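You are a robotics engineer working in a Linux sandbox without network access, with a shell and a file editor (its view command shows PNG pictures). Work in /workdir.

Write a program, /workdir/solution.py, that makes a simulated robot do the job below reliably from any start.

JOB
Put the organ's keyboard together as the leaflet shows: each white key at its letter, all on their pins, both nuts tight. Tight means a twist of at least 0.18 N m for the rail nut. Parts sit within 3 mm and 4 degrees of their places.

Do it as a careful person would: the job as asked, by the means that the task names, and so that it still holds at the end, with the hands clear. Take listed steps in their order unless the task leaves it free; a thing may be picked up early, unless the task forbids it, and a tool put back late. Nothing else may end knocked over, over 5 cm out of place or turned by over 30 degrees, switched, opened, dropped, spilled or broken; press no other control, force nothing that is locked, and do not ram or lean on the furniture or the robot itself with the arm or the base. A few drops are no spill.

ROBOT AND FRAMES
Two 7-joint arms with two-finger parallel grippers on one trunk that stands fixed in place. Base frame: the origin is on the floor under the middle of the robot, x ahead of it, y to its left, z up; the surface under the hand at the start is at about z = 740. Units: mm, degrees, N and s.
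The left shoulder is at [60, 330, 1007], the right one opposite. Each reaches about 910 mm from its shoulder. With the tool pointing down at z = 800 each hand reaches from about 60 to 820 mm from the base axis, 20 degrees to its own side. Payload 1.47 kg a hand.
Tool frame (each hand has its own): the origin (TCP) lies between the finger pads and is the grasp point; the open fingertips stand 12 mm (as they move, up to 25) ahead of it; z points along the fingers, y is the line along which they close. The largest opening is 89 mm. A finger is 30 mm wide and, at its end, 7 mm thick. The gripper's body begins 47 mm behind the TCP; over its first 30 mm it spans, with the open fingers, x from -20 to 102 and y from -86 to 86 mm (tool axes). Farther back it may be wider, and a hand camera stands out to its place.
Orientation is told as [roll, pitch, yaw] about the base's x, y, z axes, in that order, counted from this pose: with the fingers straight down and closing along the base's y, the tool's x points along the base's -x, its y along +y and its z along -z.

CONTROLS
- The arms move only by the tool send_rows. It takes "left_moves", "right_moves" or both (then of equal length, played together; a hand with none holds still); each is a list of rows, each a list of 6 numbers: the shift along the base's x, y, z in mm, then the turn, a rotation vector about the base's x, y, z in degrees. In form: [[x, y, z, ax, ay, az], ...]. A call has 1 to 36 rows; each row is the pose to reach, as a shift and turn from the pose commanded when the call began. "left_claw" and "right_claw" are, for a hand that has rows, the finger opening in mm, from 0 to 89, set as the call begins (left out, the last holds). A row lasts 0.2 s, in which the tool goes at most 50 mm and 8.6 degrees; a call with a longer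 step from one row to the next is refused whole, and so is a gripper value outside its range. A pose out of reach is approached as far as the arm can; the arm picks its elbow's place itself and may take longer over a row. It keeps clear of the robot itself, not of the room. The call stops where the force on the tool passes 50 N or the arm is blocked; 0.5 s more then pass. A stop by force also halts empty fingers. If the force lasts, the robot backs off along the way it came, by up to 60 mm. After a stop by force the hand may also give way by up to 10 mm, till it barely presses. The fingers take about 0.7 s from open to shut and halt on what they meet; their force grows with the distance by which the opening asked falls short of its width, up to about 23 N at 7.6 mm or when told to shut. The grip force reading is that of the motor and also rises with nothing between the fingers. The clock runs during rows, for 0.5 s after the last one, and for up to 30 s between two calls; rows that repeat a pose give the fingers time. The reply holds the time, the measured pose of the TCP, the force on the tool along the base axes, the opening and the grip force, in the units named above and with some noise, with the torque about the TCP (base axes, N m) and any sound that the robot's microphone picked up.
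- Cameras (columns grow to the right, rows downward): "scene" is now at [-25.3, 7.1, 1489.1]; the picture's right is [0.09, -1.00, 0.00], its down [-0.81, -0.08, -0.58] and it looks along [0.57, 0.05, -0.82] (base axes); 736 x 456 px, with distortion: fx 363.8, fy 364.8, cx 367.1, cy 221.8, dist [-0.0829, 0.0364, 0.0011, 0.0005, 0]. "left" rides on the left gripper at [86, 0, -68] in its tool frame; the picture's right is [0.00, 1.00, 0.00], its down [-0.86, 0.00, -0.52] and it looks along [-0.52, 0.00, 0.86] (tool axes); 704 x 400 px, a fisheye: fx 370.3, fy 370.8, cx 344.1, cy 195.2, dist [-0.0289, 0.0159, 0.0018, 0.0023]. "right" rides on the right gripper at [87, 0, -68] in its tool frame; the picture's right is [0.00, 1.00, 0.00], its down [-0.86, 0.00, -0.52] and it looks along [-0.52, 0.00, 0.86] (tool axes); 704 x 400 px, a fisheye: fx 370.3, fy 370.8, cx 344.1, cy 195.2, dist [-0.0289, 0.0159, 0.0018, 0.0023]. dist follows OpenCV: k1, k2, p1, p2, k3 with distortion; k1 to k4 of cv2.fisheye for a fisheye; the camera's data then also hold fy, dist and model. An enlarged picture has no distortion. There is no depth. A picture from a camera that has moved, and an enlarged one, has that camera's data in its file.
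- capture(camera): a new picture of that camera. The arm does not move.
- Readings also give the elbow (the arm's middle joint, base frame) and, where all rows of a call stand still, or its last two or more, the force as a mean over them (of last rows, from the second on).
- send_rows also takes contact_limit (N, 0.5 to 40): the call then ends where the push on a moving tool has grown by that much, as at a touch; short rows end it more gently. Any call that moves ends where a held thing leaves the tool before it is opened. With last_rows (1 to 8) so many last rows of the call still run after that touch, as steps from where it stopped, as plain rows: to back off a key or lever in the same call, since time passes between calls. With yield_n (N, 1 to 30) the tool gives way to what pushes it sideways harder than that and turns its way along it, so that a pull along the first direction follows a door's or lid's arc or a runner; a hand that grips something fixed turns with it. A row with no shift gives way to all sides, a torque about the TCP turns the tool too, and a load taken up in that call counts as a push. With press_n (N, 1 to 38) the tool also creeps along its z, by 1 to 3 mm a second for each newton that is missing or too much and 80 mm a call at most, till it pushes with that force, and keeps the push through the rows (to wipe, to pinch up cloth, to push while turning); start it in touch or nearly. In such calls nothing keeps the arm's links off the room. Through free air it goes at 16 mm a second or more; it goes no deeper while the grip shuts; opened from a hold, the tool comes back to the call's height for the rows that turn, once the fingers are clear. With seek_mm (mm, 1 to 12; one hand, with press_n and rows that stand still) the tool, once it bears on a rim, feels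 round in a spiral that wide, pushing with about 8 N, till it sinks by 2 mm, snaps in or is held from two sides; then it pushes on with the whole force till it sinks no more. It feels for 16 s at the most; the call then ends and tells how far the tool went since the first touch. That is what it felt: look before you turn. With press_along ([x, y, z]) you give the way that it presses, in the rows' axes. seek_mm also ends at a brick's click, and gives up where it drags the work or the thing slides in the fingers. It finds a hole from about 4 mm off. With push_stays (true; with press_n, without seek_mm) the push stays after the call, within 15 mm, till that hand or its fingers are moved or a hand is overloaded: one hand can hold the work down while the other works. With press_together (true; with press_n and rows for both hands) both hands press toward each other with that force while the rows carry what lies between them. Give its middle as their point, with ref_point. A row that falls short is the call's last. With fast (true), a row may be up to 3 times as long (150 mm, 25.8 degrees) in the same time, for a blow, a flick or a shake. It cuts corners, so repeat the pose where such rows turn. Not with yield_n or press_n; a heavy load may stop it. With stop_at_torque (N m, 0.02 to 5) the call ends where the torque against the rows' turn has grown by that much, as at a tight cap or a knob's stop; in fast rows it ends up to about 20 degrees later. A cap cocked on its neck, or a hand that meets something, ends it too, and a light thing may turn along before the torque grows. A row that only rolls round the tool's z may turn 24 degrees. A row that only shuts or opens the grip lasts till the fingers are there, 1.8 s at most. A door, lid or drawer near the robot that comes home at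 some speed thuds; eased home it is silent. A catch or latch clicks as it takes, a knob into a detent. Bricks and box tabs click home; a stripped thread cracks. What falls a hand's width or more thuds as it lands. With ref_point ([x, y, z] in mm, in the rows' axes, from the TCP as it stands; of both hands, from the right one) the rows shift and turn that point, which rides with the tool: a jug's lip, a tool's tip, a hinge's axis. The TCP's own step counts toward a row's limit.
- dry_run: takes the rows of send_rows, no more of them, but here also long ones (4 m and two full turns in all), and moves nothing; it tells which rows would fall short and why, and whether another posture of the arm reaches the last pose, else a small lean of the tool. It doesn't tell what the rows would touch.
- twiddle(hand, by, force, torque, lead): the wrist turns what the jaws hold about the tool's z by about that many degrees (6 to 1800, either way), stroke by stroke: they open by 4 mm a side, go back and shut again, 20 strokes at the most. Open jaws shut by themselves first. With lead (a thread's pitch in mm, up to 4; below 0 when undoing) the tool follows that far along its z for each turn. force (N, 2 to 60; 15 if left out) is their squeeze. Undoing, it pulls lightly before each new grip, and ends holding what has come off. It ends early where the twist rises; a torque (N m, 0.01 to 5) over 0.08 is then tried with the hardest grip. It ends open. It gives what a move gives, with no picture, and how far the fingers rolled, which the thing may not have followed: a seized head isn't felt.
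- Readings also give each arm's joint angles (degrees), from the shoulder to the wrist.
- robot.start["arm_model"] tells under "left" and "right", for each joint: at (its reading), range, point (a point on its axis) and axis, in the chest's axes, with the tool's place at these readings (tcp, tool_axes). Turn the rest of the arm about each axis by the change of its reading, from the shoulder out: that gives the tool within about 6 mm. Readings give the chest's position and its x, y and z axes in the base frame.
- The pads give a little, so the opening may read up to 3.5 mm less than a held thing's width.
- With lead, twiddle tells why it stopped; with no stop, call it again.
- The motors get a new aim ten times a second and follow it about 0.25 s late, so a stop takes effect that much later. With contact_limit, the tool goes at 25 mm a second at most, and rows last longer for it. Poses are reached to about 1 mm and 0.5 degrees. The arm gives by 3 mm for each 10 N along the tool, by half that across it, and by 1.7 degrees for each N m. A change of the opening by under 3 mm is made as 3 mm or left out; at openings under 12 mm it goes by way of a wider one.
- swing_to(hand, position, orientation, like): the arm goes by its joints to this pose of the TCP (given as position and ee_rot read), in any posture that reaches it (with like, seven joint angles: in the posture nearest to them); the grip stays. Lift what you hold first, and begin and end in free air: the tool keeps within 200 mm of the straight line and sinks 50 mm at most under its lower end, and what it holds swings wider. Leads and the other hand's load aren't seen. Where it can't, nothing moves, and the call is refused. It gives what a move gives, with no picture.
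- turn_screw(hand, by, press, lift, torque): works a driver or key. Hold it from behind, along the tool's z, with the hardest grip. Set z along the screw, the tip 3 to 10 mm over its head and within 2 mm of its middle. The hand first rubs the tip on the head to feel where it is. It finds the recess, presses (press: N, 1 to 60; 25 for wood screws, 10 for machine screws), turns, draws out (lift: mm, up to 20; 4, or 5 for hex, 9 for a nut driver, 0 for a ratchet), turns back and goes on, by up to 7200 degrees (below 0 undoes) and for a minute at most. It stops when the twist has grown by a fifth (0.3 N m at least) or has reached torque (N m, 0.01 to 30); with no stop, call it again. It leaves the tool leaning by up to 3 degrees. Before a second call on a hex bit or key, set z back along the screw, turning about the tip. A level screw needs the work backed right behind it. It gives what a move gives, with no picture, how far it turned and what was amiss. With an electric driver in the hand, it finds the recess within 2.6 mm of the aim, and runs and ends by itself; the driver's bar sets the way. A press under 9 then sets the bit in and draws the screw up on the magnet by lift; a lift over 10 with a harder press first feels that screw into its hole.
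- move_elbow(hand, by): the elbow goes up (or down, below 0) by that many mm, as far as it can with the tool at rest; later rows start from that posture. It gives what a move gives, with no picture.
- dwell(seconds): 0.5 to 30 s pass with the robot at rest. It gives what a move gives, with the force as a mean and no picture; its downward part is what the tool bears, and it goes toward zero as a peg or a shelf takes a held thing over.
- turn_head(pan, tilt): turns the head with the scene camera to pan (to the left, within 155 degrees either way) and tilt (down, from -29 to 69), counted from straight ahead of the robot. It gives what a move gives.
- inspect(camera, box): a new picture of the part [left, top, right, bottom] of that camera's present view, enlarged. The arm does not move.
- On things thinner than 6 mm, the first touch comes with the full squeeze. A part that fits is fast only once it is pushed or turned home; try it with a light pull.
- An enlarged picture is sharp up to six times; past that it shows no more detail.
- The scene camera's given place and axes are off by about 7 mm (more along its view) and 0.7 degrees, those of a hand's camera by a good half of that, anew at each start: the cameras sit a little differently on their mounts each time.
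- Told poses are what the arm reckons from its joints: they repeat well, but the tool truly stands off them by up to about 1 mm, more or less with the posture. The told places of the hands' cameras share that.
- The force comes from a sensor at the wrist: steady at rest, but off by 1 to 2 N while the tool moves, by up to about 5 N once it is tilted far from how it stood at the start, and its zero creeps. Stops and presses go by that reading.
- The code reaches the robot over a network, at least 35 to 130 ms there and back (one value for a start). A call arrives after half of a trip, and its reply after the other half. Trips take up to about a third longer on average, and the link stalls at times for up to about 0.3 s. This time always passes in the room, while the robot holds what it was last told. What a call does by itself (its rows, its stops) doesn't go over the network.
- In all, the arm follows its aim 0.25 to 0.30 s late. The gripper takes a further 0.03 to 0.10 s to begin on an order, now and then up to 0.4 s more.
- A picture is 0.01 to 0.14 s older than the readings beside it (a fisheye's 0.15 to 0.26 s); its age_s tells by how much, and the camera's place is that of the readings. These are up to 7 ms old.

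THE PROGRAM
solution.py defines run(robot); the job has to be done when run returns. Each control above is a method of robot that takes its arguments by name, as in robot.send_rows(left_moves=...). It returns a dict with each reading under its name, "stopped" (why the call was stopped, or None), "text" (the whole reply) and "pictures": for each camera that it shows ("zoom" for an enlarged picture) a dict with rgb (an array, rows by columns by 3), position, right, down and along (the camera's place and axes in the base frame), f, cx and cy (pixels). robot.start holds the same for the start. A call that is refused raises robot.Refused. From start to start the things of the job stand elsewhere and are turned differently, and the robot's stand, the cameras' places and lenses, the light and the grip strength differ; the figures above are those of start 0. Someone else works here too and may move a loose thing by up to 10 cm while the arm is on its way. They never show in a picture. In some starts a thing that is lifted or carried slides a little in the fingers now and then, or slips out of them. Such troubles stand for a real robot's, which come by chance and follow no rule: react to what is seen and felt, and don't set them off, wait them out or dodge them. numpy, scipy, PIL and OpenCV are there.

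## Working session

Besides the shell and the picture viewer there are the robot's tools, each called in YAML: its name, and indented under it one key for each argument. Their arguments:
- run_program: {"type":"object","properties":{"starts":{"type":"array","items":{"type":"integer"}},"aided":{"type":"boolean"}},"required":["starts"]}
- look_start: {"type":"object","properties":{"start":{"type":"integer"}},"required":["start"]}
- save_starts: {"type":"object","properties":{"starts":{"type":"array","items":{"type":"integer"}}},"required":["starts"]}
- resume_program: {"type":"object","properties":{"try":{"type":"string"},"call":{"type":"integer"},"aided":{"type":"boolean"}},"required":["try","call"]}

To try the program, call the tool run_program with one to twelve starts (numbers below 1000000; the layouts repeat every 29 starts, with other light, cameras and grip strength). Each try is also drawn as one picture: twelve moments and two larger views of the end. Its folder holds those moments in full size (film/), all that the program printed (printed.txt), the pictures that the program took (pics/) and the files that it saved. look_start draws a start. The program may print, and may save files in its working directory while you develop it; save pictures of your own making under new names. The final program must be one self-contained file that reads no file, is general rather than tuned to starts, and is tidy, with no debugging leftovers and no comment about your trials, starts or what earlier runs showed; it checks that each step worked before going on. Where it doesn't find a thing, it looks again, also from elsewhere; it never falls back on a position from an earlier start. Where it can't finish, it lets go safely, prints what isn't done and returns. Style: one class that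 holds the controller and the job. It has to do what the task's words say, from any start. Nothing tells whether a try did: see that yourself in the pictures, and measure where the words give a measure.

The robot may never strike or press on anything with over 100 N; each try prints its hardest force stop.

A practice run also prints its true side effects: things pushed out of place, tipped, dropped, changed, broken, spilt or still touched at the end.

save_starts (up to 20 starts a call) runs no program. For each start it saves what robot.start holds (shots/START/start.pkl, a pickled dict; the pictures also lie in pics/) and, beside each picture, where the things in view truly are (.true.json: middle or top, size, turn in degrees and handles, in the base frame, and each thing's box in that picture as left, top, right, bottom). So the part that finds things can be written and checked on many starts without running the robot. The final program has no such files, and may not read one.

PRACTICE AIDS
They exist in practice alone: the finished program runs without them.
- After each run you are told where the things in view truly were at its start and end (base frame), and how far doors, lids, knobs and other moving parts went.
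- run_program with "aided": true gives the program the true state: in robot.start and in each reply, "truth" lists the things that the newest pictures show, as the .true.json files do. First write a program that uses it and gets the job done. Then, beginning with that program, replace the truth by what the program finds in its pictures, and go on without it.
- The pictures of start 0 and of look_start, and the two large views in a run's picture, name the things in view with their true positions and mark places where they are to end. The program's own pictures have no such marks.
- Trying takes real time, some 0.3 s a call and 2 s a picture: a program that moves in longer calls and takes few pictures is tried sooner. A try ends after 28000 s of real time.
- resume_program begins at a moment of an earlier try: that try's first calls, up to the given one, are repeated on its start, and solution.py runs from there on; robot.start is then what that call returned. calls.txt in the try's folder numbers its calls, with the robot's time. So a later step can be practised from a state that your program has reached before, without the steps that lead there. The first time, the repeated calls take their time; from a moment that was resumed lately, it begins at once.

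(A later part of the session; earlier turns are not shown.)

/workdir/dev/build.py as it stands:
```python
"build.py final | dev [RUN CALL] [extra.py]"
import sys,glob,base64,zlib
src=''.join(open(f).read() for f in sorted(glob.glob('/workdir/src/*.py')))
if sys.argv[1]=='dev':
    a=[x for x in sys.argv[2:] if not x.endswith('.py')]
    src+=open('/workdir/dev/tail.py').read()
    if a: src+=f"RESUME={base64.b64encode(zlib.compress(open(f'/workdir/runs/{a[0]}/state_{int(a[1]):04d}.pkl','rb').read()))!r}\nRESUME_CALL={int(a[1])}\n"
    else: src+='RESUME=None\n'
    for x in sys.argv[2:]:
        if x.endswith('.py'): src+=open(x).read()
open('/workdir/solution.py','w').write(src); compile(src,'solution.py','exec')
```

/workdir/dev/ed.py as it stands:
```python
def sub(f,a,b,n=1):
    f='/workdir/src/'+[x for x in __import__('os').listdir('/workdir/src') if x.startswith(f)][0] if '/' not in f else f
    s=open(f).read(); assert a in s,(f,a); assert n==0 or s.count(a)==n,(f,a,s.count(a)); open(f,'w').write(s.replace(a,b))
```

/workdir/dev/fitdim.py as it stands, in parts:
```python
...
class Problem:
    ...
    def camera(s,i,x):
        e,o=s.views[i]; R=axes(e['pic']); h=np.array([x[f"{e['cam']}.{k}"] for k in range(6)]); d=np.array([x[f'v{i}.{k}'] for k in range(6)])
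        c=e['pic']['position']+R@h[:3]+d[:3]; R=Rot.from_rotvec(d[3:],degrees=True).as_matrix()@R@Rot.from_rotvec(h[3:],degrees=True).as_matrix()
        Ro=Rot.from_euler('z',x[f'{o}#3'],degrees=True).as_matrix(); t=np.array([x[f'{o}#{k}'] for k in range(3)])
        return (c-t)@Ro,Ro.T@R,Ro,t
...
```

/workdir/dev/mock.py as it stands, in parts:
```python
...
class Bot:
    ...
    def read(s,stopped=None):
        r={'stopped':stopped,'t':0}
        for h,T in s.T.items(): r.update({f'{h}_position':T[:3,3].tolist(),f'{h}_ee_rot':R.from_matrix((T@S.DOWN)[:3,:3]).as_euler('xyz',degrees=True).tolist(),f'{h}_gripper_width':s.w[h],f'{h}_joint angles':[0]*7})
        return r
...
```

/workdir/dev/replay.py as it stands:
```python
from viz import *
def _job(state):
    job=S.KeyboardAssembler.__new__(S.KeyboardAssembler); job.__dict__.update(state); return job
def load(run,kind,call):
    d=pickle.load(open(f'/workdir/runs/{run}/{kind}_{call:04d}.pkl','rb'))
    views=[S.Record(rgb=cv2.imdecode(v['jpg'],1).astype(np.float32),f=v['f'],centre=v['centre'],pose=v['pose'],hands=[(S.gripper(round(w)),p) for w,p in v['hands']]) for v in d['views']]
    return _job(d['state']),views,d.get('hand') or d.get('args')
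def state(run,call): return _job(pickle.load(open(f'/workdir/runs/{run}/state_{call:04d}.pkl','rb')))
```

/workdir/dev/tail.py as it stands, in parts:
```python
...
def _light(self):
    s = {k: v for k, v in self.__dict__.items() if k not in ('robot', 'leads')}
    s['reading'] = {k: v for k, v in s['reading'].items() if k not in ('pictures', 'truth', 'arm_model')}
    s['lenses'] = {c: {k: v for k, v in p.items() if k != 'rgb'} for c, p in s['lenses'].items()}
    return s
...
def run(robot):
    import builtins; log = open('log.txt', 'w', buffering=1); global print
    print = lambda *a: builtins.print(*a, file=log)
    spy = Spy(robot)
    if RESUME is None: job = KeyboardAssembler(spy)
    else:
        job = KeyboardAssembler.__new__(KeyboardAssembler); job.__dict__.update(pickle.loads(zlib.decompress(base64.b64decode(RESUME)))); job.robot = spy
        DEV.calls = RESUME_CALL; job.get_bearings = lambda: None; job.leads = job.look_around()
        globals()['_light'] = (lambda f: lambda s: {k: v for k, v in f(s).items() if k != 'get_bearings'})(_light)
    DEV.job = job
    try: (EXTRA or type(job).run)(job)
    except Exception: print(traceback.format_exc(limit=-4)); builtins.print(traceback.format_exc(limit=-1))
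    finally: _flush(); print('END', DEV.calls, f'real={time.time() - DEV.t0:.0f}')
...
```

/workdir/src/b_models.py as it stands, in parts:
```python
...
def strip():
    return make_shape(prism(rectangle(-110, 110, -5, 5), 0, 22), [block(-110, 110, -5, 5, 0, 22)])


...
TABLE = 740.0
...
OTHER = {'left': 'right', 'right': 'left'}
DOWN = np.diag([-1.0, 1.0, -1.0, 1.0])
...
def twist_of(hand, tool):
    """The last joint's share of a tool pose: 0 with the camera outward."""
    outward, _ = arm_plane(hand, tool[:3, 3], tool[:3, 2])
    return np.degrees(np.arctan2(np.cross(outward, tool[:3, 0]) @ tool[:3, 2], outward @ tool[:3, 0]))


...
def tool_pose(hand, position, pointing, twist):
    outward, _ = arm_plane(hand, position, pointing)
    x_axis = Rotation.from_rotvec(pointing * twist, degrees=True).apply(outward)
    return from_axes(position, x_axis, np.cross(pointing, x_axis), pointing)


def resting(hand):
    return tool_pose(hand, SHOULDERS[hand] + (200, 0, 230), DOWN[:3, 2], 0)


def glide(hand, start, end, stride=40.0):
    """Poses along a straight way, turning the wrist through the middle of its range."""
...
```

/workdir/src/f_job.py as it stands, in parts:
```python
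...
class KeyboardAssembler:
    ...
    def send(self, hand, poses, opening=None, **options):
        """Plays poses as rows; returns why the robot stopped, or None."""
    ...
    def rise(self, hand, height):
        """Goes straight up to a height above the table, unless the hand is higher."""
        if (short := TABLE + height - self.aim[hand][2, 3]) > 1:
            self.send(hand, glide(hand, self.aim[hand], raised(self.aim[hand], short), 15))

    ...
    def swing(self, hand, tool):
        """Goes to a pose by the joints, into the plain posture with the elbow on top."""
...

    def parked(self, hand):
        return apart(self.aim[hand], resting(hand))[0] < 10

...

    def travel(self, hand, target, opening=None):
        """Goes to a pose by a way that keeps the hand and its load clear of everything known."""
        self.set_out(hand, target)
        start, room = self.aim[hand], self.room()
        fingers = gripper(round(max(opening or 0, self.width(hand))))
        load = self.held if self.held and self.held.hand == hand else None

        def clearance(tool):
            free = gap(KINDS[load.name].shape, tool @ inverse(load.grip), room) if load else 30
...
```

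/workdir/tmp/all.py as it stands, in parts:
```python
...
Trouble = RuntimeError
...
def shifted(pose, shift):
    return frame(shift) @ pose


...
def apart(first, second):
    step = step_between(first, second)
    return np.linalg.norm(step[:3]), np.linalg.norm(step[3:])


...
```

run_program:
  starts: [40,41,42,43,44,47]

```text
start 40: the program ran to its end; ended at 1792 s after 864 calls; force stops 0; side effects: none; picture: runs/029_start40/film.png
truly, at the start (base frame, mm): white organ key middle [621.0, -288.0, 749.0], turned -93.0 degrees; black organ key middle [625.0, 414.0, 754.0], turned -60.0 degrees; white organ key middle [599.0, 343.0, 749.0], turned -89.0 degrees; black organ key middle [635.0, 228.0, 754.0], turned -96.0 degrees; white organ key middle [584.0, 169.0, 749.0], turned 102.0 degrees; white organ key middle [603.0, -508.0, 749.0], turned -57.0 degrees; black organ key middle [615.0, -243.0, 754.0], turned 95.0 degrees; white organ key middle [425.0, 500.0, 749.0], turned -33.0 degrees; black organ key middle [624.0, -329.0, 754.0], turned -88.0 degrees; white organ key middle [591.0, -370.0, 749.0], turned -91.0 degrees; black organ key middle [789.0, -224.0, 754.0], turned 55.0 degrees; white organ key middle [558.0, 286.0, 749.0], turned -81.0 degrees; wide organ key middle [562.0, -189.0, 749.0], turned -90.0 degrees; front strip middle [417.0, -44.0, 751.0], turned 60.0 degrees; hold-down rail middle [734.0, 299.0, 746.0], turned -85.0 degrees; rail nut middle [867.0, -307.0, 748.0], turned -161.0 degrees
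truly, at the end (base frame, mm): white organ key middle [665.0, 82.0, 771.0], turned -90.0 degrees; black organ key middle [691.0, 72.0, 776.0], turned -90.0 degrees; white organ key middle [666.0, 58.0, 771.0], turned -90.0 degrees; black organ key middle [691.0, 44.0, 776.0], turned -90.0 degrees; white organ key middle [666.0, 35.0, 771.0], turned -90.0 degrees; white organ key middle [666.0, 11.0, 771.0], turned -90.0 degrees; black organ key middle [690.0, -24.0, 776.0], turned -90.0 degrees; white organ key middle [666.0, -12.0, 771.0], turned -90.0 degrees; black organ key middle [690.0, 3.0, 776.0], turned -90.0 degrees; white organ key middle [666.0, -35.0, 771.0], turned -90.0 degrees; black organ key middle [691.0, -51.0, 776.0], turned -90.0 degrees; white organ key middle [666.0, -59.0, 771.0], turned -90.0 degrees; wide organ key middle [665.0, -83.0, 771.0], turned -90.0 degrees; front strip middle [571.0, 0.0, 763.0], turned 90.0 degrees; hold-down rail middle [724.0, 0.0, 788.0], turned -90.0 degrees; rail nut middle [724.0, 112.0, 802.0], turned -7.0 degrees

start 41: the program ran to its end; ended at 1324 s after 675 calls; force stops 0; side effects: none; picture: runs/029_start41/film.png
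truly, at the start (base frame, mm): white organ key middle [595.0, -232.0, 749.0], turned -91.0 degrees; black organ key middle [610.0, 429.0, 754.0], turned -94.0 degrees; white organ key middle [591.0, 385.0, 749.0], turned -86.0 degrees; black organ key middle [601.0, 284.0, 754.0], turned -96.0 degrees; white organ key middle [548.0, 213.0, 749.0], turned -72.0 degrees; white organ key middle [627.0, -464.0, 749.0], turned -66.0 degrees; black organ key middle [621.0, -118.0, 754.0], turned -81.0 degrees; white organ key middle [767.0, 387.0, 749.0], turned 141.0 degrees; black organ key middle [460.0, -169.0, 754.0], turned -97.0 degrees; white organ key middle [594.0, -352.0, 749.0], turned -98.0 degrees; black organ key middle [736.0, -167.0, 754.0], turned 35.0 degrees; white organ key middle [595.0, 328.0, 749.0], turned -93.0 degrees; wide organ key middle [442.0, -86.0, 749.0], turned -60.0 degrees; front strip middle [407.0, 36.0, 751.0], turned 154.0 degrees; hold-down rail middle [446.0, 473.0, 746.0], turned -1.0 degrees; rail nut middle [852.0, -254.0, 748.0], turned -137.0 degrees
truly, at the end (base frame, mm): white organ key middle [665.0, 132.0, 771.0], turned -90.0 degrees; black organ key middle [690.0, 94.0, 776.0], turned -90.0 degrees; white organ key middle [666.0, 108.0, 771.0], turned -90.0 degrees; black organ key middle [691.0, 53.0, 776.0], turned -91.0 degrees; white organ key middle [666.0, 85.0, 771.0], turned -90.0 degrees; white organ key middle [665.0, 61.0, 771.0], turned -90.0 degrees; black organ key middle [690.0, 26.0, 776.0], turned -90.0 degrees; white organ key middle [666.0, 38.0, 771.0], turned -90.0 degrees; black organ key middle [691.0, 123.0, 776.0], turned -90.0 degrees; white organ key middle [666.0, 15.0, 771.0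], turned -90.0 degrees; black organ key middle [690.0, 0.0, 776.0], turned -90.0 degrees; white organ key middle [666.0, -9.0, 771.0], turned -90.0 degrees; wide organ key middle [666.0, -32.0, 771.0], turned -90.0 degrees; front strip middle [571.0, 50.0, 763.0], turned 90.0 degrees; hold-down rail middle [724.0, 50.0, 788.0], turned 90.0 degrees; rail nut middle [724.0, -62.0, 802.0], turned -141.0 degrees

start 42: the program ran to its end; ended at 1325 s after 670 calls; force stops 0; side effects: none; picture: runs/029_start42/film.png
truly, at the start (base frame, mm): white organ key middle [586.0, -288.0, 749.0], turned -93.0 degrees; black organ key middle [540.0, 381.0, 754.0], turned -90.0 degrees; white organ key middle [453.0, 223.0, 749.0], turned 84.0 degrees; black organ key middle [746.0, 228.0, 754.0], turned -93.0 degrees; white organ key middle [547.0, 157.0, 749.0], turned -78.0 degrees; white organ key middle [551.0, -493.0, 749.0], turned -88.0 degrees; black organ key middle [478.0, -225.0, 754.0], turned -98.0 degrees; white organ key middle [563.0, 483.0, 749.0], turned -45.0 degrees; black organ key middle [534.0, -331.0, 754.0], turned -87.0 degrees; white organ key middle [632.0, -373.0, 749.0], turned -94.0 degrees; black organ key middle [721.0, -272.0, 754.0], turned -171.0 degrees; white organ key middle [596.0, 285.0, 749.0], turned -91.0 degrees; wide organ key middle [593.0, -165.0, 749.0], turned -103.0 degrees; front strip middle [443.0, -3.0, 751.0], turned -67.0 degrees; hold-down rail middle [867.0, 378.0, 746.0], turned 124.0 degrees; rail nut middle [772.0, -299.0, 748.0], turned 72.0 degrees
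truly, at the end (base frame, mm): white organ key middle [665.0, 82.0, 771.0], turned -90.0 degrees; black organ key middle [691.0, 44.0, 776.0], turned -90.0 degrees; white organ key middle [666.0, 59.0, 771.0], turned -90.0 degrees; black organ key middle [689.0, 72.0, 776.0], turned -90.0 degrees; white organ key middle [666.0, 35.0, 771.0], turned -90.0 degrees; white organ key middle [666.0, 12.0, 771.0], turned -90.0 degrees; black organ key middle [690.0, 3.0, 776.0], turned -90.0 degrees; white organ key middle [665.0, -12.0, 771.0], turned -90.0 degrees; black organ key middle [690.0, -24.0, 776.0], turned -90.0 degrees; white organ key middle [666.0, -36.0, 771.0], turned -90.0 degrees; black organ key middle [691.0, -51.0, 776.0], turned -90.0 degrees; white organ key middle [666.0, -59.0, 771.0], turned -90.0 degrees; wide organ key middle [666.0, -83.0, 771.0], turned -90.0 degrees; front strip middle [571.0, -1.0, 763.0], turned -90.0 degrees; hold-down rail middle [724.0, 0.0, 788.0], turned 90.0 degrees; rail nut middle [724.0, 112.0, 802.0], turned 174.0 degrees

start 43: the program ran to its end; ended at 1387 s after 674 calls; force stops 0; side effects: none; picture: runs/029_start43/film.png
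truly, at the start (base frame, mm): white organ key middle [615.0, -337.0, 749.0], turned -93.0 degrees; black organ key middle [621.0, 335.0, 754.0], turned -90.0 degrees; white organ key middle [610.0, 292.0, 749.0], turned -88.0 degrees; black organ key middle [606.0, 194.0, 754.0], turned -88.0 degrees; white organ key middle [661.0, 134.0, 749.0], turned -105.0 degrees; white organ key middle [600.0, -494.0, 749.0], turned 91.0 degrees; black organ key middle [551.0, -294.0, 754.0], turned -94.0 degrees; white organ key middle [566.0, 374.0, 749.0], turned -94.0 degrees; black organ key middle [587.0, -384.0, 754.0], turned -92.0 degrees; white organ key middle [520.0, -430.0, 749.0], turned 82.0 degrees; black organ key middle [772.0, -281.0, 754.0], turned 94.0 degrees; white organ key middle [583.0, 232.0, 749.0], turned -89.0 degrees; wide organ key middle [511.0, -206.0, 749.0], turned -89.0 degrees; front strip middle [383.0, 68.0, 751.0], turned -180.0 degrees; hold-down rail middle [599.0, 484.0, 746.0], turned -179.0 degrees; rail nut middle [826.0, -328.0, 748.0], turned -59.0 degrees
truly, at the end (base frame, mm): white organ key middle [665.0, 32.0, 771.0], turned -90.0 degrees; black organ key middle [691.0, 23.0, 776.0], turned -90.0 degrees; white organ key middle [665.0, 9.0, 771.0], turned -90.0 degrees; black organ key middle [690.0, -74.0, 776.0], turned -90.0 degrees; white organ key middle [665.0, -15.0, 771.0], turned -90.0 degrees; white organ key middle [666.0, -38.0, 771.0], turned -90.0 degrees; black organ key middle [691.0, -5.0, 776.0], turned -90.0 degrees; white organ key middle [666.0, -62.0, 771.0], turned -90.0 degrees; black organ key middle [691.0, -47.0, 776.0], turned -90.0 degrees; white organ key middle [665.0, -85.0, 771.0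], turned -90.0 degrees; black organ key middle [691.0, -101.0, 776.0], turned -90.0 degrees; white organ key middle [665.0, -109.0, 771.0], turned -90.0 degrees; wide organ key middle [666.0, -132.0, 771.0], turned -90.0 degrees; front strip middle [571.0, -50.0, 763.0], turned -90.0 degrees; hold-down rail middle [724.0, -49.0, 788.0], turned 90.0 degrees; rail nut middle [724.0, -162.0, 802.0], turned -48.0 degrees

start 44: the program ran to its end; ended at 1204 s after 651 calls; force stops 0; side effects: none; picture: runs/029_start44/film.png
truly, at the start (base frame, mm): white organ key middle [532.0, -230.0, 749.0], turned -95.0 degrees; black organ key middle [556.0, 459.0, 754.0], turned -90.0 degrees; white organ key middle [613.0, 393.0, 749.0], turned -95.0 degrees; black organ key middle [545.0, 285.0, 754.0], turned -87.0 degrees; white organ key middle [519.0, 215.0, 749.0], turned -81.0 degrees; white organ key middle [635.0, -468.0, 749.0], turned -180.0 degrees; black organ key middle [590.0, -157.0, 754.0], turned -96.0 degrees; white organ key middle [600.0, 574.0, 749.0], turned 34.0 degrees; black organ key middle [626.0, -277.0, 754.0], turned -86.0 degrees; white organ key middle [619.0, -325.0, 749.0], turned -90.0 degrees; black organ key middle [732.0, -211.0, 754.0], turned -25.0 degrees; white organ key middle [615.0, 339.0, 749.0], turned -90.0 degrees; wide organ key middle [591.0, -111.0, 749.0], turned -91.0 degrees; front strip middle [433.0, 36.0, 751.0], turned 171.0 degrees; hold-down rail middle [768.0, 450.0, 746.0], turned 78.0 degrees; rail nut middle [893.0, -161.0, 748.0], turned 168.0 degrees
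truly, at the end (base frame, mm): white organ key middle [666.0, 132.0, 771.0], turned -90.0 degrees; black organ key middle [690.0, 123.0, 776.0], turned -90.0 degrees; white organ key middle [666.0, 109.0, 771.0], turned -90.0 degrees; black organ key middle [691.0, 95.0, 776.0], turned -90.0 degrees; white organ key middle [666.0, 85.0, 771.0], turned -90.0 degrees; white organ key middle [666.0, 62.0, 771.0], turned -90.0 degrees; black organ key middle [690.0, 53.0, 776.0], turned -90.0 degrees; white organ key middle [665.0, 38.0, 771.0], turned -90.0 degrees; black organ key middle [691.0, 0.0, 776.0], turned -90.0 degrees; white organ key middle [666.0, 15.0, 771.0], turned -90.0 degrees; black organ key middle [691.0, 27.0, 776.0], turned -90.0 degrees; white organ key middle [666.0, -9.0, 771.0], turned -90.0 degrees; wide organ key middle [666.0, -32.0, 771.0], turned -90.0 degrees; front strip middle [571.0, 50.0, 763.0], turned 90.0 degrees; hold-down rail middle [724.0, 50.0, 788.0], turned -90.0 degrees; rail nut middle [572.0, -139.0, 753.0], turned 99.0 degrees

start 47: the program ran to its end; ended at 1402 s after 678 calls; force stops 0; side effects: none; picture: runs/029_start47/film.png
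truly, at the start (base frame, mm): white organ key middle [573.0, -228.0, 749.0], turned -88.0 degrees; black organ key middle [563.0, 449.0, 754.0], turned -79.0 degrees; white organ key middle [486.0, 387.0, 749.0], turned -93.0 degrees; black organ key middle [548.0, 301.0, 754.0], turned -89.0 degrees; white organ key middle [518.0, 244.0, 749.0], turned -93.0 degrees; white organ key middle [579.0, -402.0, 749.0], turned -136.0 degrees; black organ key middle [611.0, -188.0, 754.0], turned -87.0 degrees; white organ key middle [490.0, 524.0, 749.0], turned 80.0 degrees; black organ key middle [600.0, -277.0, 754.0], turned -100.0 degrees; white organ key middle [398.0, -283.0, 749.0], turned 134.0 degrees; black organ key middle [749.0, -167.0, 754.0], turned -168.0 degrees; white organ key middle [614.0, 341.0, 749.0], turned -91.0 degrees; wide organ key middle [560.0, -127.0, 749.0], turned -105.0 degrees; front strip middle [473.0, 17.0, 751.0], turned 46.0 degrees; hold-down rail middle [809.0, 377.0, 746.0], turned -109.0 degrees; rail nut middle [763.0, -283.0, 748.0], turned -90.0 degrees
truly, at the end (base frame, mm): white organ key middle [665.0, 132.0, 771.0], turned -90.0 degrees; black organ key middle [691.0, 123.0, 776.0], turned -90.0 degrees; white organ key middle [666.0, 108.0, 771.0], turned -90.0 degrees; black organ key middle [691.0, 94.0, 776.0], turned -90.0 degrees; white organ key middle [666.0, 85.0, 771.0], turned -90.0 degrees; white organ key middle [666.0, 62.0, 771.0], turned -90.0 degrees; black organ key middle [691.0, 53.0, 776.0], turned -90.0 degrees; white organ key middle [665.0, 38.0, 771.0], turned -90.0 degrees; black organ key middle [691.0, 26.0, 776.0], turned -90.0 degrees; white organ key middle [665.0, 14.0,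 771.0], turned -90.0 degrees; black organ key middle [690.0, -1.0, 776.0], turned -90.0 degrees; white organ key middle [665.0, -9.0, 771.0], turned -90.0 degrees; wide organ key middle [666.0, -33.0, 771.0], turned -90.0 degrees; front strip middle [571.0, 49.0, 763.0], turned 90.0 degrees; hold-down rail middle [725.0, 49.0, 788.0], turned 90.0 degrees; rail nut middle [724.0, 162.0, 802.0], turned 113.0 degrees
```

```bash
cd /workdir; python3 dev/brief.py 029
```

```text
===== 029_start40
key C: the C part slipped out of the fingers
[49] SCAN [ 620. -289.] found C[619, -291, 749]0.94
   [157] G left side 0 hold -80 pitch 0 open 21 twist -32 direct True dw -0.3 
key G: the G part slipped out of the fingers
[168] SCAN [486. 370.] found G[468, 415, 749]0.97
   [175] G left side 0 hold -80 pitch 0 open 21 twist -30 direct True dw -0.3 
key A: the A part slipped out of the fingers
[212] SCAN [ 590. -370.] found A[591, -369, 749]0.98
   [404] black right side 0 hold 2 pitch 0 open 21 twist 46 direct False dw 0.3 
[411] PUT black[459, -120, 754]0.00
   [418] black right side 0 hold -60 pitch 0 open 21 twist -63 direct True dw -0.5 
front strip: the strip part slipped out of the fingers
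[458] SCAN [416. -43.] found strip[397, -29, 745]up[ 0. -1.  0.]0.87
   [469] strip left side 1 hold 0 pitch 0 open 31 twist 70 direct False dw 0.0 
[482] HANDED to right side 0 hold 75
[491] PUT strip[460, -120, 751]0.00
   [528] rail left side 0 hold 105 pitch 0 open 27 twist 90 direct True dw 0.3 
left nut: the nut part slipped out of the fingers
[567] SCAN [ 715. -523.] found nut[698, -522, 754]up[ 1.  0. -0.]0.73
   [574] nut right side 0 hold 0 pitch 25 open 34 twist -2 direct True dw -0.1 
left nut: the nut part slipped out of the fingers
[585] SCAN [ 814. -152.] found nut[774, -211, 747]up[ 0.  0. -1.]0.76
   [592] nut right side 2 hold 0 pitch 55 open 34 twist -79 direct False dw -0.1 
[600] PUT [ 459.8 -120.   756. ]
[609] SCAN [ 460. -120.] found nut[458, -120, 753]up[1. 0. 0.]0.61
   [616] nut right side 1 hold 0 pitch 55 open 34 twist -86 direct False dw -0.1 
[623] PUT [ 460.2 -120.   749.9]
[635] SCAN [ 460. -120.] found nut[460, -119, 748]0.87
   [743] nut right side 1 hold 0 pitch 55 open 34 twist -46 direct False dw -0.1 
[751] PUT [ 460.4 -119.5  749.9]
[761] SCAN [ 460. -119.] found nut[462, -119, 748]0.85
END 864 real=2031
touch -0.6 0.7 resist 112 24 5 7 pecks []
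===== 029_start41
   [452] nut right side 0 hold 0 pitch 16 open 34 twist -2 direct False dw 0.7 
[459] PUT nut[460, -120, 748]0.00
END 675 real=1474
touch -0.4 2.0 resist 113 2 4 6 pecks [('[93] E left', 2), ('[155] G left', 2), ('[569] nut right', 2)]
===== 029_start42
   [399] strip left side 0 hold 0 pitch 0 open 19 twist 26 direct True dw -0.1 
[421] drag: DRAG rail[867, 377, 745]0.92
hold-down rail: no hand could get round the rail part
[431] SCAN [867. 377.] found rail[832, 351, 746]0.88
END 670 real=1484
touch -0.6 0.5 resist 111 1 3 5 pecks [('[337] black right', 2)]
===== 029_start43
   [40] C right side 0 hold -92 pitch 0 open 22 twist 3 direct True dw -0.3 
key D: a finger landed on something by the D part
[70] SCAN [608. 292.] found D[682, 277, 749]0.84
   [374] black right side 0 hold -60 pitch 8 open 21 twist 0 direct False dw -0.5 
[381] PUT black[460, -120, 754]0.00
END 674 real=1536
touch -1.0 0.8 resist 113 24 5 7 pecks []
===== 029_start44
   [482] nut right side 0 hold 0 pitch 16 open 34 twist 3 direct False dw -0.0 
[489] PUT nut[460, -120, 748]0.00
   [598] nut right side 0 hold 0 pitch 55 open 34 twist -51 direct False dw -0.0 
[606] PUT nut[461, -119, 748]0.00
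   [613] nut right side 0 hold 0 pitch 8 open 34 twist 122 direct True dw -0.0 
right nut: the right hand did not arrive: it fell short
right nut: it found no way there; nothing moved
Giving up: the right nut could not be fitted. Not done: right nut.
END 651 real=1355
touch -1.0 0.5 resist 112 2 pecks [('[66] D left', 2), ('[246] wide C right', 2), ('[288] black left', 2)]
===== 029_start47
   [442] nut right side 0 hold 0 pitch 0 open 34 twist 27 direct False dw 0.3 
left nut: the nut part slipped out of the fingers
[453] SCAN [ 629. -211.] found nut[677, -233, 748]0.79
   [460] nut right side 0 hold 0 pitch 0 open 34 twist 16 direct False dw 0.3 
[467] PUT nut[460, -120, 748]0.00
END 678 real=1545
touch -0.7 1.0 resist 112 1 4 6 pecks [('[67] D left', 2)]
```

```bash
cd /workdir; awk '/^\[590 |^\[598 /,0' runs/029_start44/log.txt | sed -E 's/ t=[0-9]+ real=[0-9]+//' | cut -c1-190 | head -60; sed -n '612,622p;640,660p' runs/029_start44/calls.txt | cut -c1-160; ls runs/029_start44/film
```

```text
[598] measure_held: [-0.5  0.1 -0.4  0.   0.1  0. ]
[598] pick_up: nut right side 0 hold 0 pitch 55 open 34 twist -51 direct False dw -0.0 [-6, 70, 32, 62, 30, 5, -69]
   fit 0598 ?:0.72 ?:0.58 ?:0.68 ?:0.78 ?:0.76
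    move_elbow 599 right [-6, 70, 32, 62, 30, 5, -69] -> [-1, 68, 23, 59, 50, 8, -81]
[601] measure_held: [-0.8  0.1  2.6  0.   5.3  0. ]
   fit 0601 ?:0.64 ?:0.58 ?:0.69 ?:0.70 ?:0.69
[604] feel: left 2.9 F [0.8, -0.4, 1.5] stop False
[606] put_down: PUT nut[461, -119, 748]0.00
--- right nut (call 606)
   fit 0608 nut:0.79
[613] measure_held: [ 0.2  0.1  0.2  0.   0.  -0. ]
[613] pick_up: nut right side 0 hold 0 pitch 8 open 34 twist 122 direct True dw -0.0 [-7, 60, 68, 94, 119, -76, -14]
   fit 0613 ?:0.78
    move_elbow 614 right [-7, 60, 68, 94, 119, -76, -14] -> [12, 43, 32, 90, 149, -62, -35]
right nut: the right hand did not arrive: it fell short
--- right nut (call 615)
    move_elbow 616 right [18, 73, 46, 27, 133, -87, -109] -> [18, 73, 46, 26, 132, -87, -109]
right nut: it found no way there; nothing moved
--- right nut (call 618)
    move_elbow 619 right [18, 72, 51, 26, 129, -89, -108] -> [18, 73, 51, 26, 128, -89, -108]
right nut: it found no way there; nothing moved
--- right nut (call 620)
    move_elbow 621 right [18, 73, 51, 26, 128, -89, -108] -> [18, 73, 51, 26, 128, -89, -108]
right nut: it found no way there; nothing moved
--- right nut (call 622)
    move_elbow 623 right [18, 73, 51, 26, 128, -89, -108] -> [18, 73, 51, 26, 128, -89, -108]
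right nut: it found no way there; nothing moved
--- right nut (call 624)
    move_elbow 625 right [18, 73, 51, 26, 128, -89, -108] -> [18, 73, 51, 26, 128, -89, -108]
right nut: it found no way there; nothing moved
--- right nut (call 626)
    move_elbow 627 right [18, 73, 51, 26, 128, -89, -108] -> [18, 73, 51, 26, 128, -89, -108]
right nut: it found no way there; nothing moved
--- right nut (call 628)
    move_elbow 629 right [18, 73, 51, 26, 128, -89, -108] -> [18, 73, 51, 26, 128, -89, -108]
right nut: it found no way there; nothing moved
--- right nut (call 630)
    move_elbow 631 right [18, 73, 51, 26, 128, -89, -108] -> [18, 73, 51, 26, 128, -89, -108]
right nut: it found no way there; nothing moved
--- right nut (call 632)
    move_elbow 633 right [18, 73, 51, 26, 128, -89, -108] -> [18, 73, 51, 26, 128, -89, -108]
right nut: it found no way there; nothing moved
--- right nut (call 634)
    move_elbow 635 right [18, 73, 51, 26, 128, -89, -108] -> [18, 73, 51, 26, 128, -89, -108]
right nut: it found no way there; nothing moved
--- right nut (call 636)
    move_elbow 637 right [18, 73, 51, 26, 128, -89, -108] -> [18, 73, 51, 26, 128, -89, -108]
right nut: it found no way there; nothing moved
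--- right nut (call 638)
    move_elbow 639 right [18, 73, 51, 26, 128, -89, -108] -> [18, 73, 51, 26, 128, -89, -108]
right nut: it found no way there; nothing moved
--- right nut (call 640)
    move_elbow 641 right [18, 73, 51, 26, 128, -89, -108] -> [18, 73, 51, 26, 128, -89, -108]
right nut: it found no way there; nothing moved
--- right nut (call 642)
    move_elbow 643 right [18, 73, 51, 26, 128, -89, -108] -> [18, 73, 51, 26, 128, -89, -108]
right nut: it found no way there; nothing moved
Giving up: the right nut could not be fitted. Not done: right nut.
[646] feel: left 49.6 F [0.0, -0.4, 1.1] stop False
    swing_to 651 right [12, 56, 47, 48, 139, -86, -101] -> [0, -40, 0, 104, 0, 116, 0]
612 1163.4 s send_rows
613 1163.5 s inspect
614 1165.0 s move_elbow
615 1167.6 s send_rows
616 1168.8 s move_elbow
617 1169.8 s send_rows
618 1171.1 s move_elbow
619 1172.3 s move_elbow
620 1173.6 s move_elbow
621 1174.9 s move_elbow
622 1176.2 s move_elbow
00_0s.png
01_38s.png
02_99s.png
03_144s.png
04_202s.png
05_283s.png
06_400s.png
07_556s.png
08_764s.png
09_896s.png
10_1051s.png
11_1204s.png
```

```bash
cd /workdir; cat > dev/j1.py <<'EOF'
import glob,pickle,sys,re,numpy as np
sys.path.insert(0,'/workdir/dev')
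from replay import *
rows=[]
for f in sorted(glob.glob('/workdir/runs/02[5-9]*/log.txt')):
    for l in open(f):
        for m in re.finditer(r'\[(-?\d+(?:, -?\d+){6})\]',l):
            kind='pick' if 'pick_up' in l else 'hand' if 'HANDED' in l else 'elbow' if 'move_elbow' in l else 'swing' if 'swing_to' in l else '?'
            rows.append((f[14:-8],kind,l.strip()[:75],eval(m.group(0))))
J=np.array([r[3] for r in rows]); print(len(J))
for k,n in ((2,'j3'),(4,'j5')): print(n,np.percentile(abs(J[:,k]),(50,90,97,99,100)))
print('j6',np.percentile(J[:,5],(0,1,2,3,10,50,100)))
for r in rows:
    if (abs(r[3][2])>40 or abs(r[3][4])>60 or r[3][5]<12) and r[0]!='029_start44': print(r[0],r[1],r[2][:60] if r[1]=='pick' else r[2][:20],r[3])
j=state('029_start44',606); print(j.reading['right_joint angles'])
d=pickle.load(open('/workdir/shots/0/start.pkl','rb')); print([x['range'] for x in d['arm_model']['right']['joints']] if 'joints' in d['arm_model']['right'] else d['arm_model']['right'].keys())
EOF
cd dev; python3 j1.py
```

```text
2213
j3 [  4.  32.  51.  60. 119.]
j5 [  2.    24.    63.64 128.   152.  ]
j6 [-89.   -89.     5.72  23.36  37.    63.   116.  ]
025_start0 swing swing_to 4 right [-6 [-66, -13, 42, 116, 9, 74, 153]
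025_start0 swing swing_to 23 left [5, [5, 41, 50, 77, -31, 76, -112]
025_start0 elbow move_elbow 33 right  [53, 46, -44, 76, 32, 71, 116]
025_start0 pick [141 t=305 real=447] pick_up: F right side 0 hold -80 pitch  [19, 44, -49, 96, 39, 58, 76]
025_start0 elbow move_elbow 142 right [19, 44, -49, 96, 39, 58, 76]
025_start0 elbow move_elbow 305 left  [-23, -5, 41, 129, 4, 30, 0]
025_start0 elbow move_elbow 305 left  [-23, -5, 41, 129, 4, 30, 0]
025_start0 swing swing_to 306 left [- [-23, -5, 41, 129, 4, 30, 0]
025_start0 pick [479 t=993 real=1513] pick_up: rail left side 0 hold -105 pi [5, -12, -26, 165, -5, 11, -12]
025_start0 elbow move_elbow 480 left  [5, -12, -26, 165, -5, 11, -12]
025_start0 elbow move_elbow 480 left  [5, -12, -26, 165, -5, 11, -12]
026_start16 swing swing_to 4 right [80 [80, -32, -46, 117, -22, 86, -139]
026_start16 swing swing_to 23 left [-3 [-32, 21, 60, 106, -20, 64, -115]
026_start16 swing swing_to 34 right [6 [68, 44, -45, 70, 30, 78, 123]
026_start16 hand [391 t=744 real=1053 [14, 6, 4, 130, 64, 47, -29]
026_start16 hand [391 t=744 real=1053 [40, 9, -10, 137, 81, 40, -39]
026_start16 elbow move_elbow 533 left  [-102, 63, 85, 163, -27, 22, -70]
026_start16 elbow move_elbow 533 left  [-112, 22, 114, 159, 60, 38, -131]
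026_start16 swing swing_to 535 left [- [-117, 25, 118, 160, 56, 38, -126]
026_start16 swing swing_to 535 left [- [63, -25, -62, 160, 56, 37, -126]
026_start16 swing swing_to 696 left [5 [52, 15, -49, 109, 13, 62, 58]
026_start17 swing swing_to 4 right [75 [75, -42, -41, 123, -26, 91, -139]
026_start17 swing swing_to 23 left [-5 [-5, 36, 54, 87, -30, 72, -111]
026_start17 elbow move_elbow 33 right  [54, 48, -43, 70, 32, 73, 117]
026_start17 swing swing_to 471 right [ [-10, 26, 48, 97, -21, 66, -137]
026_start17 elbow move_elbow 675 right [7, 30, 48, 148, 65, -59, -26]
026_start17 elbow move_elbow 675 right [22, 24, 33, 149, 65, -51, -21]
026_start17 elbow move_elbow 684 right [96, -22, -46, 130, 146, -46, -139]
026_start17 elbow move_elbow 684 right [86, -18, -40, 130, 152, -44, -146]
026_start17 swing swing_to 685 right [ [86, -18, -40, 130, 152, -44, -146]
026_start17 pick [692 t=1452 real=2080] pick_up: nut right side 0 hold 0 pitc [78, 16, -50, 131, 20, 40, 92]
026_start17 elbow move_elbow 693 right [78, 16, -50, 131, 20, 40, 92]
026_start3 swing swing_to 4 right [94 [94, -43, -57, 114, -35, 93, -136]
026_start3 swing swing_to 23 left [-1 [-12, 31, 55, 94, -27, 69, -113]
026_start3 elbow move_elbow 33 right  [52, 54, -42, 59, 34, 78, 119]
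026_start3 pick [629 t=1292 real=1749] pick_up: nut right side 0 hold 0 pitc [103, 48, -79, 124, 48, 60, 86]
026_start3 elbow move_elbow 630 right [103, 48, -79, 124, 48, 60, 86]
026_start3 elbow move_elbow 630 right [71, 16, -41, 128, 6, 44, 116]
026_start3 swing swing_to 632 right [ [73, 9, -43, 125, -1, 52, 120]
026_start4 swing swing_to 4 right [-6 [-64, -39, 48, 123, 28, 86, 154]
026_start4 swing swing_to 23 left [8, [8, 41, 46, 76, -29, 76, -116]
026_start4 elbow move_elbow 33 right  [53, 44, -45, 79, 32, 70, 115]
026_start4 swing swing_to 424 left [1 [10, 31, 41, 91, -37, 58, 63]
026_start4 pick [708 t=1422 real=2007] pick_up: nut right side 0 hold 0 pitc [96, 29, -70, 130, 39, 46, 89]
026_start4 elbow move_elbow 709 right [96, 29, -70, 130, 39, 46, 89]
026_start4 elbow move_elbow 709 right [78, 16, -50, 132, 20, 40, 103]
026_start4 swing swing_to 711 right [ [82, 6, -55, 130, 8, 46, 112]
027_start10 swing swing_to 4 right [78 [78, -36, -44, 119, -24, 89, -139]
027_start10 swing swing_to 23 left [-3 [-30, 23, 61, 105, -22, 64, -115]
027_start10 swing swing_to 34 right [6 [68, 43, -46, 71, 30, 77, 122]
027_start10 hand [94 t=200 real=231]  [-4, -5, 25, 144, 70, 47, -32]
027_start10 hand [94 t=200 real=231]  [9, 16, 18, 129, 72, 37, -32]
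027_start10 swing swing_to 96 left [-4 [-4, -12, 24, 142, 65, 53, -24]
027_start10 hand [132 t=290 real=386] [-8, 6, 27, 132, 63, 46, -29]
027_start10 hand [283 t=586 real=811] [60, 19, -36, 128, 82, 50, -38]
027_start10 elbow move_elbow 286 right [60, 19, -36, 128, 82, 50, -38]
027_start10 elbow move_elbow 286 right [60, 19, -36, 128, 82, 50, -38]
027_start10 elbow move_elbow 295 right [85, -2, -54, 138, -2, 43, 32]
027_start10 elbow move_elbow 295 right [85, -1, -54, 138, -2, 43, 32]
027_start10 swing swing_to 297 right [ [84, -4, -54, 137, -5, 46, 34]
027_start10 hand [325 t=683 real=984] [-6, 6, 24, 132, 63, 46, -30]
027_start10 hand [628 t=1292 real=180 [-40, 14, 60, 131, 53, 39, -24]
027_start10 hand [628 t=1292 real=180 [39, 9, -10, 137, 81, 40, -39]
027_start10 swing swing_to 630 left [- [-43, 4, 61, 129, 56, 49, -21]
027_start10 hand [689 t=1438 real=203 [8, 7, 10, 130, 63, 47, -29]
027_start10 hand [689 t=1438 real=203 [40, 9, -10, 137, 81, 40, -39]
027_start10 pick [730 t=1525 real=2151] pick_up: strip left side 0 hold 0 pit [-20, 21, 56, 128, -25, 43, -100]
027_start10 hand [760 t=1580 real=222 [2, 6, 16, 132, 63, 47, -30]
027_start10 hand [760 t=1580 real=222 [17, 25, 5, 114, 65, 44, -29]
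027_start10 swing swing_to 1044 right  [20, 1, 36, 139, 105, -38, -62]
027_start10 swing swing_to 1153 left [ [51, 15, -47, 109, 12, 62, 59]
027_start6 swing swing_to 4 right [64 [64, -36, -48, 127, -27, 80, -153]
027_start6 swing swing_to 23 left [6, [6, 40, 47, 78, -29, 74, -114]
027_start6 elbow move_elbow 33 right  [54, 45, -46, 78, 33, 71, 115]
027_start6 hand [240 t=470 real=568] [-7, -6, 28, 144, 70, 48, -33]
027_start6 hand [240 t=470 real=568] [8, 15, 18, 129, 70, 37, -34]
027_start6 swing swing_to 242 left [- [-8, -13, 26, 143, 66, 54, -26]
027_start6 hand [556 t=1076 real=142 [19, -13, 7, 152, 74, 41, -32]
027_start6 hand [556 t=1076 real=142 [14, 14, 12, 130, 73, 39, -39]
027_start6 swing swing_to 558 left [1 [18, -20, 7, 151, 66, 45, -22]
027_start6 pick [638 t=1268 real=1666] pick_up: rail right side 1 hold 105 p [-22, 32, 38, 113, 70, 10, -156]
027_start6 elbow move_elbow 639 right [-22, 32, 38, 113, 70, 10, -156]
027_start6 elbow move_elbow 639 right [-14, 30, 29, 112, 76, 14, -158]
027_start6 hand [696 t=1387 real=182 [19, 26, 3, 112, 66, 45, -30]
027_start6 hand [696 t=1387 real=182 [-2, 6, 19, 131, 62, 48, -28]
027_start6 pick [860 t=1757 real=2295] pick_up: nut left side 2 hold 0 pitch [-50, 48, 52, 112, 31, 39, -116]
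027_start6 elbow move_elbow 861 left  [-50, 48, 52, 112, 31, 39, -116]
027_start6 swing swing_to 879 left [1 [149, 56, -118, 149, 65, 54, -38]
028_start30 swing swing_to 4 right [-6 [-65, -40, 45, 123, 27, 88, 152]
028_start30 swing swing_to 23 left [-1 [-14, 30, 55, 95, -27, 69, -113]
028_start30 swing swing_to 34 right [7 [71, 36, -48, 83, 28, 73, 121]
028_start30 swing swing_to 455 right [ [-27, -10, 43, 132, 39, 54, -98]
028_start30 pick [578 t=1171 real=1379] pick_up: nut right side 0 hold 0 pitc [88, 22, -58, 129, 16, 44, 99]
028_start30 elbow move_elbow 579 right [88, 22, -58, 129, 16, 44, 99]
028_start30 elbow move_elbow 579 right [80, 18, -50, 129, 10, 42, 104]
028_start30 swing swing_to 581 right [ [84, 10, -54, 126, 1, 50, 110]
028_start31 swing swing_to 23 left [-2 [-22, 27, 58, 100, -25, 67, -112]
028_start31 swing swing_to 34 right [6 [69, 38, -46, 80, 27, 74, 123]
028_start31 swing swing_to 194 left [- [-10, 20, 42, 102, -14, 64, 35]
028_start31 hand [235 t=484 real=677] [-2, -6, 23, 144, 70, 47, -32]
028_start31 hand [235 t=484 real=677] [9, 16, 17, 129, 71, 38, -34]
028_start31 swing swing_to 237 left [- [-2, -12, 22, 142, 65, 53, -25]
028_start31 swing swing_to 610 right [ [-31, -10, 47, 132, 40, 54, -98]
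028_start34 swing swing_to 4 right [87 [87, -45, -49, 114, -32, 98, -137]
028_start34 swing swing_to 23 left [-1 [-13, 31, 55, 94, -27, 69, -113]
028_start34 elbow move_elbow 33 right  [52, 55, -42, 57, 34, 78, 119]
028_start36 swing swing_to 23 left [-2 [-29, 24, 60, 104, -24, 66, -114]
028_start36 swing swing_to 34 right [6 [68, 42, -46, 72, 30, 77, 123]
028_start37 swing swing_to 23 left [-3 [-30, 23, 60, 105, -22, 65, -115]
028_start37 swing swing_to 34 right [6 [68, 44, -45, 70, 30, 78, 123]
028_start37 hand [451 t=822 real=1106 [39, 8, -11, 137, 80, 41, -39]
028_start38 swing swing_to 23 left [-2 [-26, 26, 60, 102, -25, 67, -113]
028_start38 swing swing_to 34 right [6 [69, 40, -46, 77, 28, 75, 123]
028_start38 pick [359 t=663 real=853] pick_up: black right side 0 hold -72 pi [-10, 75, 41, 48, 0, 38, -64]
028_start38 elbow move_elbow 360 right [-10, 75, 41, 48, 0, 38, -64]
028_start38 swing swing_to 370 right [ [-36, 17, 99, 142, 96, -55, -56]
028_start38 swing swing_to 751 right [ [-12, 24, 42, 103, 8, 47, -69]
029_start40 swing swing_to 4 right [-6 [-65, -38, 52, 126, 30, 82, 156]
029_start40 swing swing_to 23 left [-4 [-4, 36, 53, 86, -30, 73, -111]
029_start40 elbow move_elbow 33 right  [52, 50, -43, 68, 33, 74, 117]
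029_start40 pick [106 t=225 real=296] pick_up: E left side 0 hold -80 pitch 0 [-28, 38, 51, 106, -36, 54, -128]
029_start40 elbow move_elbow 107 left  [-28, 38, 51, 106, -36, 54, -128]
029_start40 hand [482 t=943 real=1135 [-10, 6, 29, 132, 62, 46, -28]
029_start40 hand [482 t=943 real=1135 [47, 5, -16, 142, 83, 39, -40]
029_start40 elbow move_elbow 559 right [-54, 45, 42, 91, -15, 36, -42]
029_start40 pick [592 t=1162 real=1377] pick_up: nut right side 2 hold 0 pitc [-44, 71, 60, 91, -5, 20, -72]
029_start40 elbow move_elbow 593 right [-44, 71, 60, 91, -5, 20, -72]
029_start40 elbow move_elbow 593 right [-11, 49, 14, 85, 70, 39, -114]
029_start40 pick [616 t=1222 real=1449] pick_up: nut right side 1 hold 0 pitc [115, -50, -117, 161, -24, -25, -56]
029_start40 elbow move_elbow 625 right [172, -53, -115, 88, -47, 106, 4]
029_start40 elbow move_elbow 625 right [173, -51, -119, 88, -45, 104, 3]
029_start40 swing swing_to 627 right [ [173, -50, -118, 88, -44, 106, 2]
029_start40 pick [743 t=1512 real=1737] pick_up: nut right side 1 hold 0 pitc [-72, 68, 68, 120, 31, -36, -87]
029_start40 elbow move_elbow 744 right [-72, 68, 68, 120, 31, -36, -87]
029_start40 elbow move_elbow 744 right [-44, 44, 20, 121, -23, -34, -8]
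029_start40 elbow move_elbow 753 right [77, 45, -54, 93, 15, 88, -42]
029_start41 swing swing_to 4 right [78 [78, -35, -45, 121, -24, 85, -139]
029_start41 swing swing_to 23 left [-1 [-13, 31, 55, 94, -27, 69, -112]
029_start42 swing swing_to 4 right [68 [68, -22, -54, 117, -18, 76, -160]
029_start42 swing swing_to 23 left [-3 [-3, 37, 53, 85, -30, 73, -111]
029_start42 elbow move_elbow 33 right  [52, 50, -44, 68, 34, 75, 117]
029_start42 swing swing_to 464 left [- [-14, 34, 52, 103, 24, 34, -81]
029_start43 swing swing_to 23 left [4, [4, 40, 51, 78, -31, 76, -112]
029_start43 elbow move_elbow 33 right  [54, 46, -46, 76, 33, 72, 116]
029_start43 swing swing_to 204 right [ [-20, 24, 55, 101, -22, 65, -139]
029_start47 swing swing_to 4 right [76 [76, -40, -45, 128, -27, 84, -138]
029_start47 swing swing_to 23 left [-1 [-13, 31, 55, 94, -27, 70, -113]
029_start47 elbow move_elbow 33 right  [51, 55, -41, 58, 33, 78, 119]
029_start47 pick [181 t=350 real=427] pick_up: A left side 0 hold -80 pitch 0 [40, 65, 45, 54, -42, 75, -60]
029_start47 elbow move_elbow 182 left  [40, 65, 45, 54, -42, 75, -60]Traceback (most recent call last):
  File "/workdir/dev/j1.py", line 15, in <module>
    j=state('029_start44',606); print(j.reading['right_joint angles'])
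  File "/workdir/dev/replay.py", line 8, in state
    def state(run,call): return _job(pickle.load(open(f'/workdir/runs/{run}/state_{call:04d}.pkl','rb')))
                                     ~~~~~~~~~~~^^^^^^^^^^^^^^^^^^^^^^^^^^^^^^^^^^^^^^^^^^^^^^^^^^^^^^^^
AttributeError: Can't get attribute 'Refused' on <module '__main__' from '/workdir/dev/j1.py'>
```

```bash
cd /workdir/dev; python3 - <<'EOF'
from ed import sub
s=open('/workdir/src/f_job.py').read()
a=s.index("    def parked(self, hand):"); b=s.index("    def travel(self, hand, target")
new='''    def swing_clear(self, hand, tool):
        """Draws a hand up and back from the leaflet, then swings it to a pose; from higher up if that is refused."""
        self.rise(hand, 115)
        for height in (200, 300, 400):
            x, _, z = self.aim[hand][:3, 3]
            if any(clear := (-np.clip(x - 550, 0, 150), 0, max(0, TABLE + height - z))):
                self.send(hand, glide(hand, self.aim[hand], shifted(self.aim[hand], clear)))
            with contextlib.suppress(self.robot.Refused):
                self.swing(hand, tool)
                return
        raise Trouble(f'the {hand} arm finds no way to swing')

    def parked(self, hand):
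        return apart(self.aim[hand], resting(hand))[0] < 10

    def park(self, hand):
        """Takes a hand up and out of the way of the other hand and of the head camera."""
        if not self.parked(hand):
            self.swing_clear(hand, resting(hand))

    def untwist(self, hand):
        """Brings a drifted elbow back on top where the hand is; tells whether the arm's posture is plain now."""
        def joint(number):
            return self.reading[f'{hand}_joint angles'][number - 1]

        if joint(6) < 0:
            return False
        if abs(joint(3)) > 18:
            self.reading = self.robot.move_elbow(hand=hand, by=150)
        if abs(joint(3)) > 40:
            self.rise(hand, 130)
            try:
                self.swing(hand, self.aim[hand])
            except self.robot.Refused:
                return False
        return joint(6) >= 0

    def set_out(self, hand, target):
        """Clears the way for a hand and sets its posture; a twisted arm would run into its joints' limits."""
        if not self.held or self.held.hand == hand:
            self.park(OTHER[hand])
        distance, angle = apart(self.aim[hand], target)
        if self.parked(hand) or (distance > 100 or angle > 20) and not self.untwist(hand):
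            via = 0.75 * target[:3, 3] + 0.25 * resting(hand)[:3, 3]
            via[2] = max(via[2], TABLE + 220)
            try:
                self.swing_clear(hand, tool_pose(hand, via, DOWN[:3, 2], twist_of(hand, target)))
            except Trouble:
                self.park(hand)
                raise

'''
open('/workdir/src/f_job.py','w').write(s[:a]+new+s[b:])
t=open('tail.py').read()
t=t.replace("not in ('robot', 'leads')}","not in ('robot', 'leads', 'setbacks')}").replace("job.robot = spy\n","job.robot = spy; job.setbacks = Trouble, robot.Refused, ValueError, IndexError, cv2.error\n")
open('tail.py','w').write(t)
EOF
cat > fixpk.py <<'EOF'
import pickle,glob,sys
class Refused(Exception): pass
sys.path.insert(0,'/workdir/dev')
import replay
class U(pickle.Unpickler):
    def find_class(s,m,n):
        if n=='Refused': return Refused
        return super().find_class(m,n)
for f in glob.glob('/workdir/runs/02[89]*/*.pkl'):
    d=U(open(f,'rb')).load(); (d['state'] if 'views' in d else d).pop('setbacks',None); pickle.dump(d,open(f,'wb'))
EOF
python3 fixpk.py; ls /workdir/runs/029_start44/state_0[56]*; df -h /workdir | tail -1
```

```text
/workdir/runs/029_start44/state_0588.pkl
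/workdir/runs/029_start44/state_0606.pkl
/workdir/runs/029_start44/state_0615.pkl
/workdir/runs/029_start44/state_0618.pkl
/workdir/runs/029_start44/state_0620.pkl
/workdir/runs/029_start44/state_0622.pkl
/workdir/runs/029_start44/state_0624.pkl
/workdir/runs/029_start44/state_0626.pkl
/workdir/runs/029_start44/state_0628.pkl
/workdir/runs/029_start44/state_0630.pkl
/workdir/runs/029_start44/state_0632.pkl
/workdir/runs/029_start44/state_0634.pkl
/workdir/runs/029_start44/state_0636.pkl
/workdir/runs/029_start44/state_0638.pkl
/workdir/runs/029_start44/state_0640.pkl
/workdir/runs/029_start44/state_0642.pkl
/dev/vda        252G  7.2G   74G   9% /
```

```bash
cd /workdir; python3 dev/build.py dev 029_start44 615; echo ok
```

```text
ok
```

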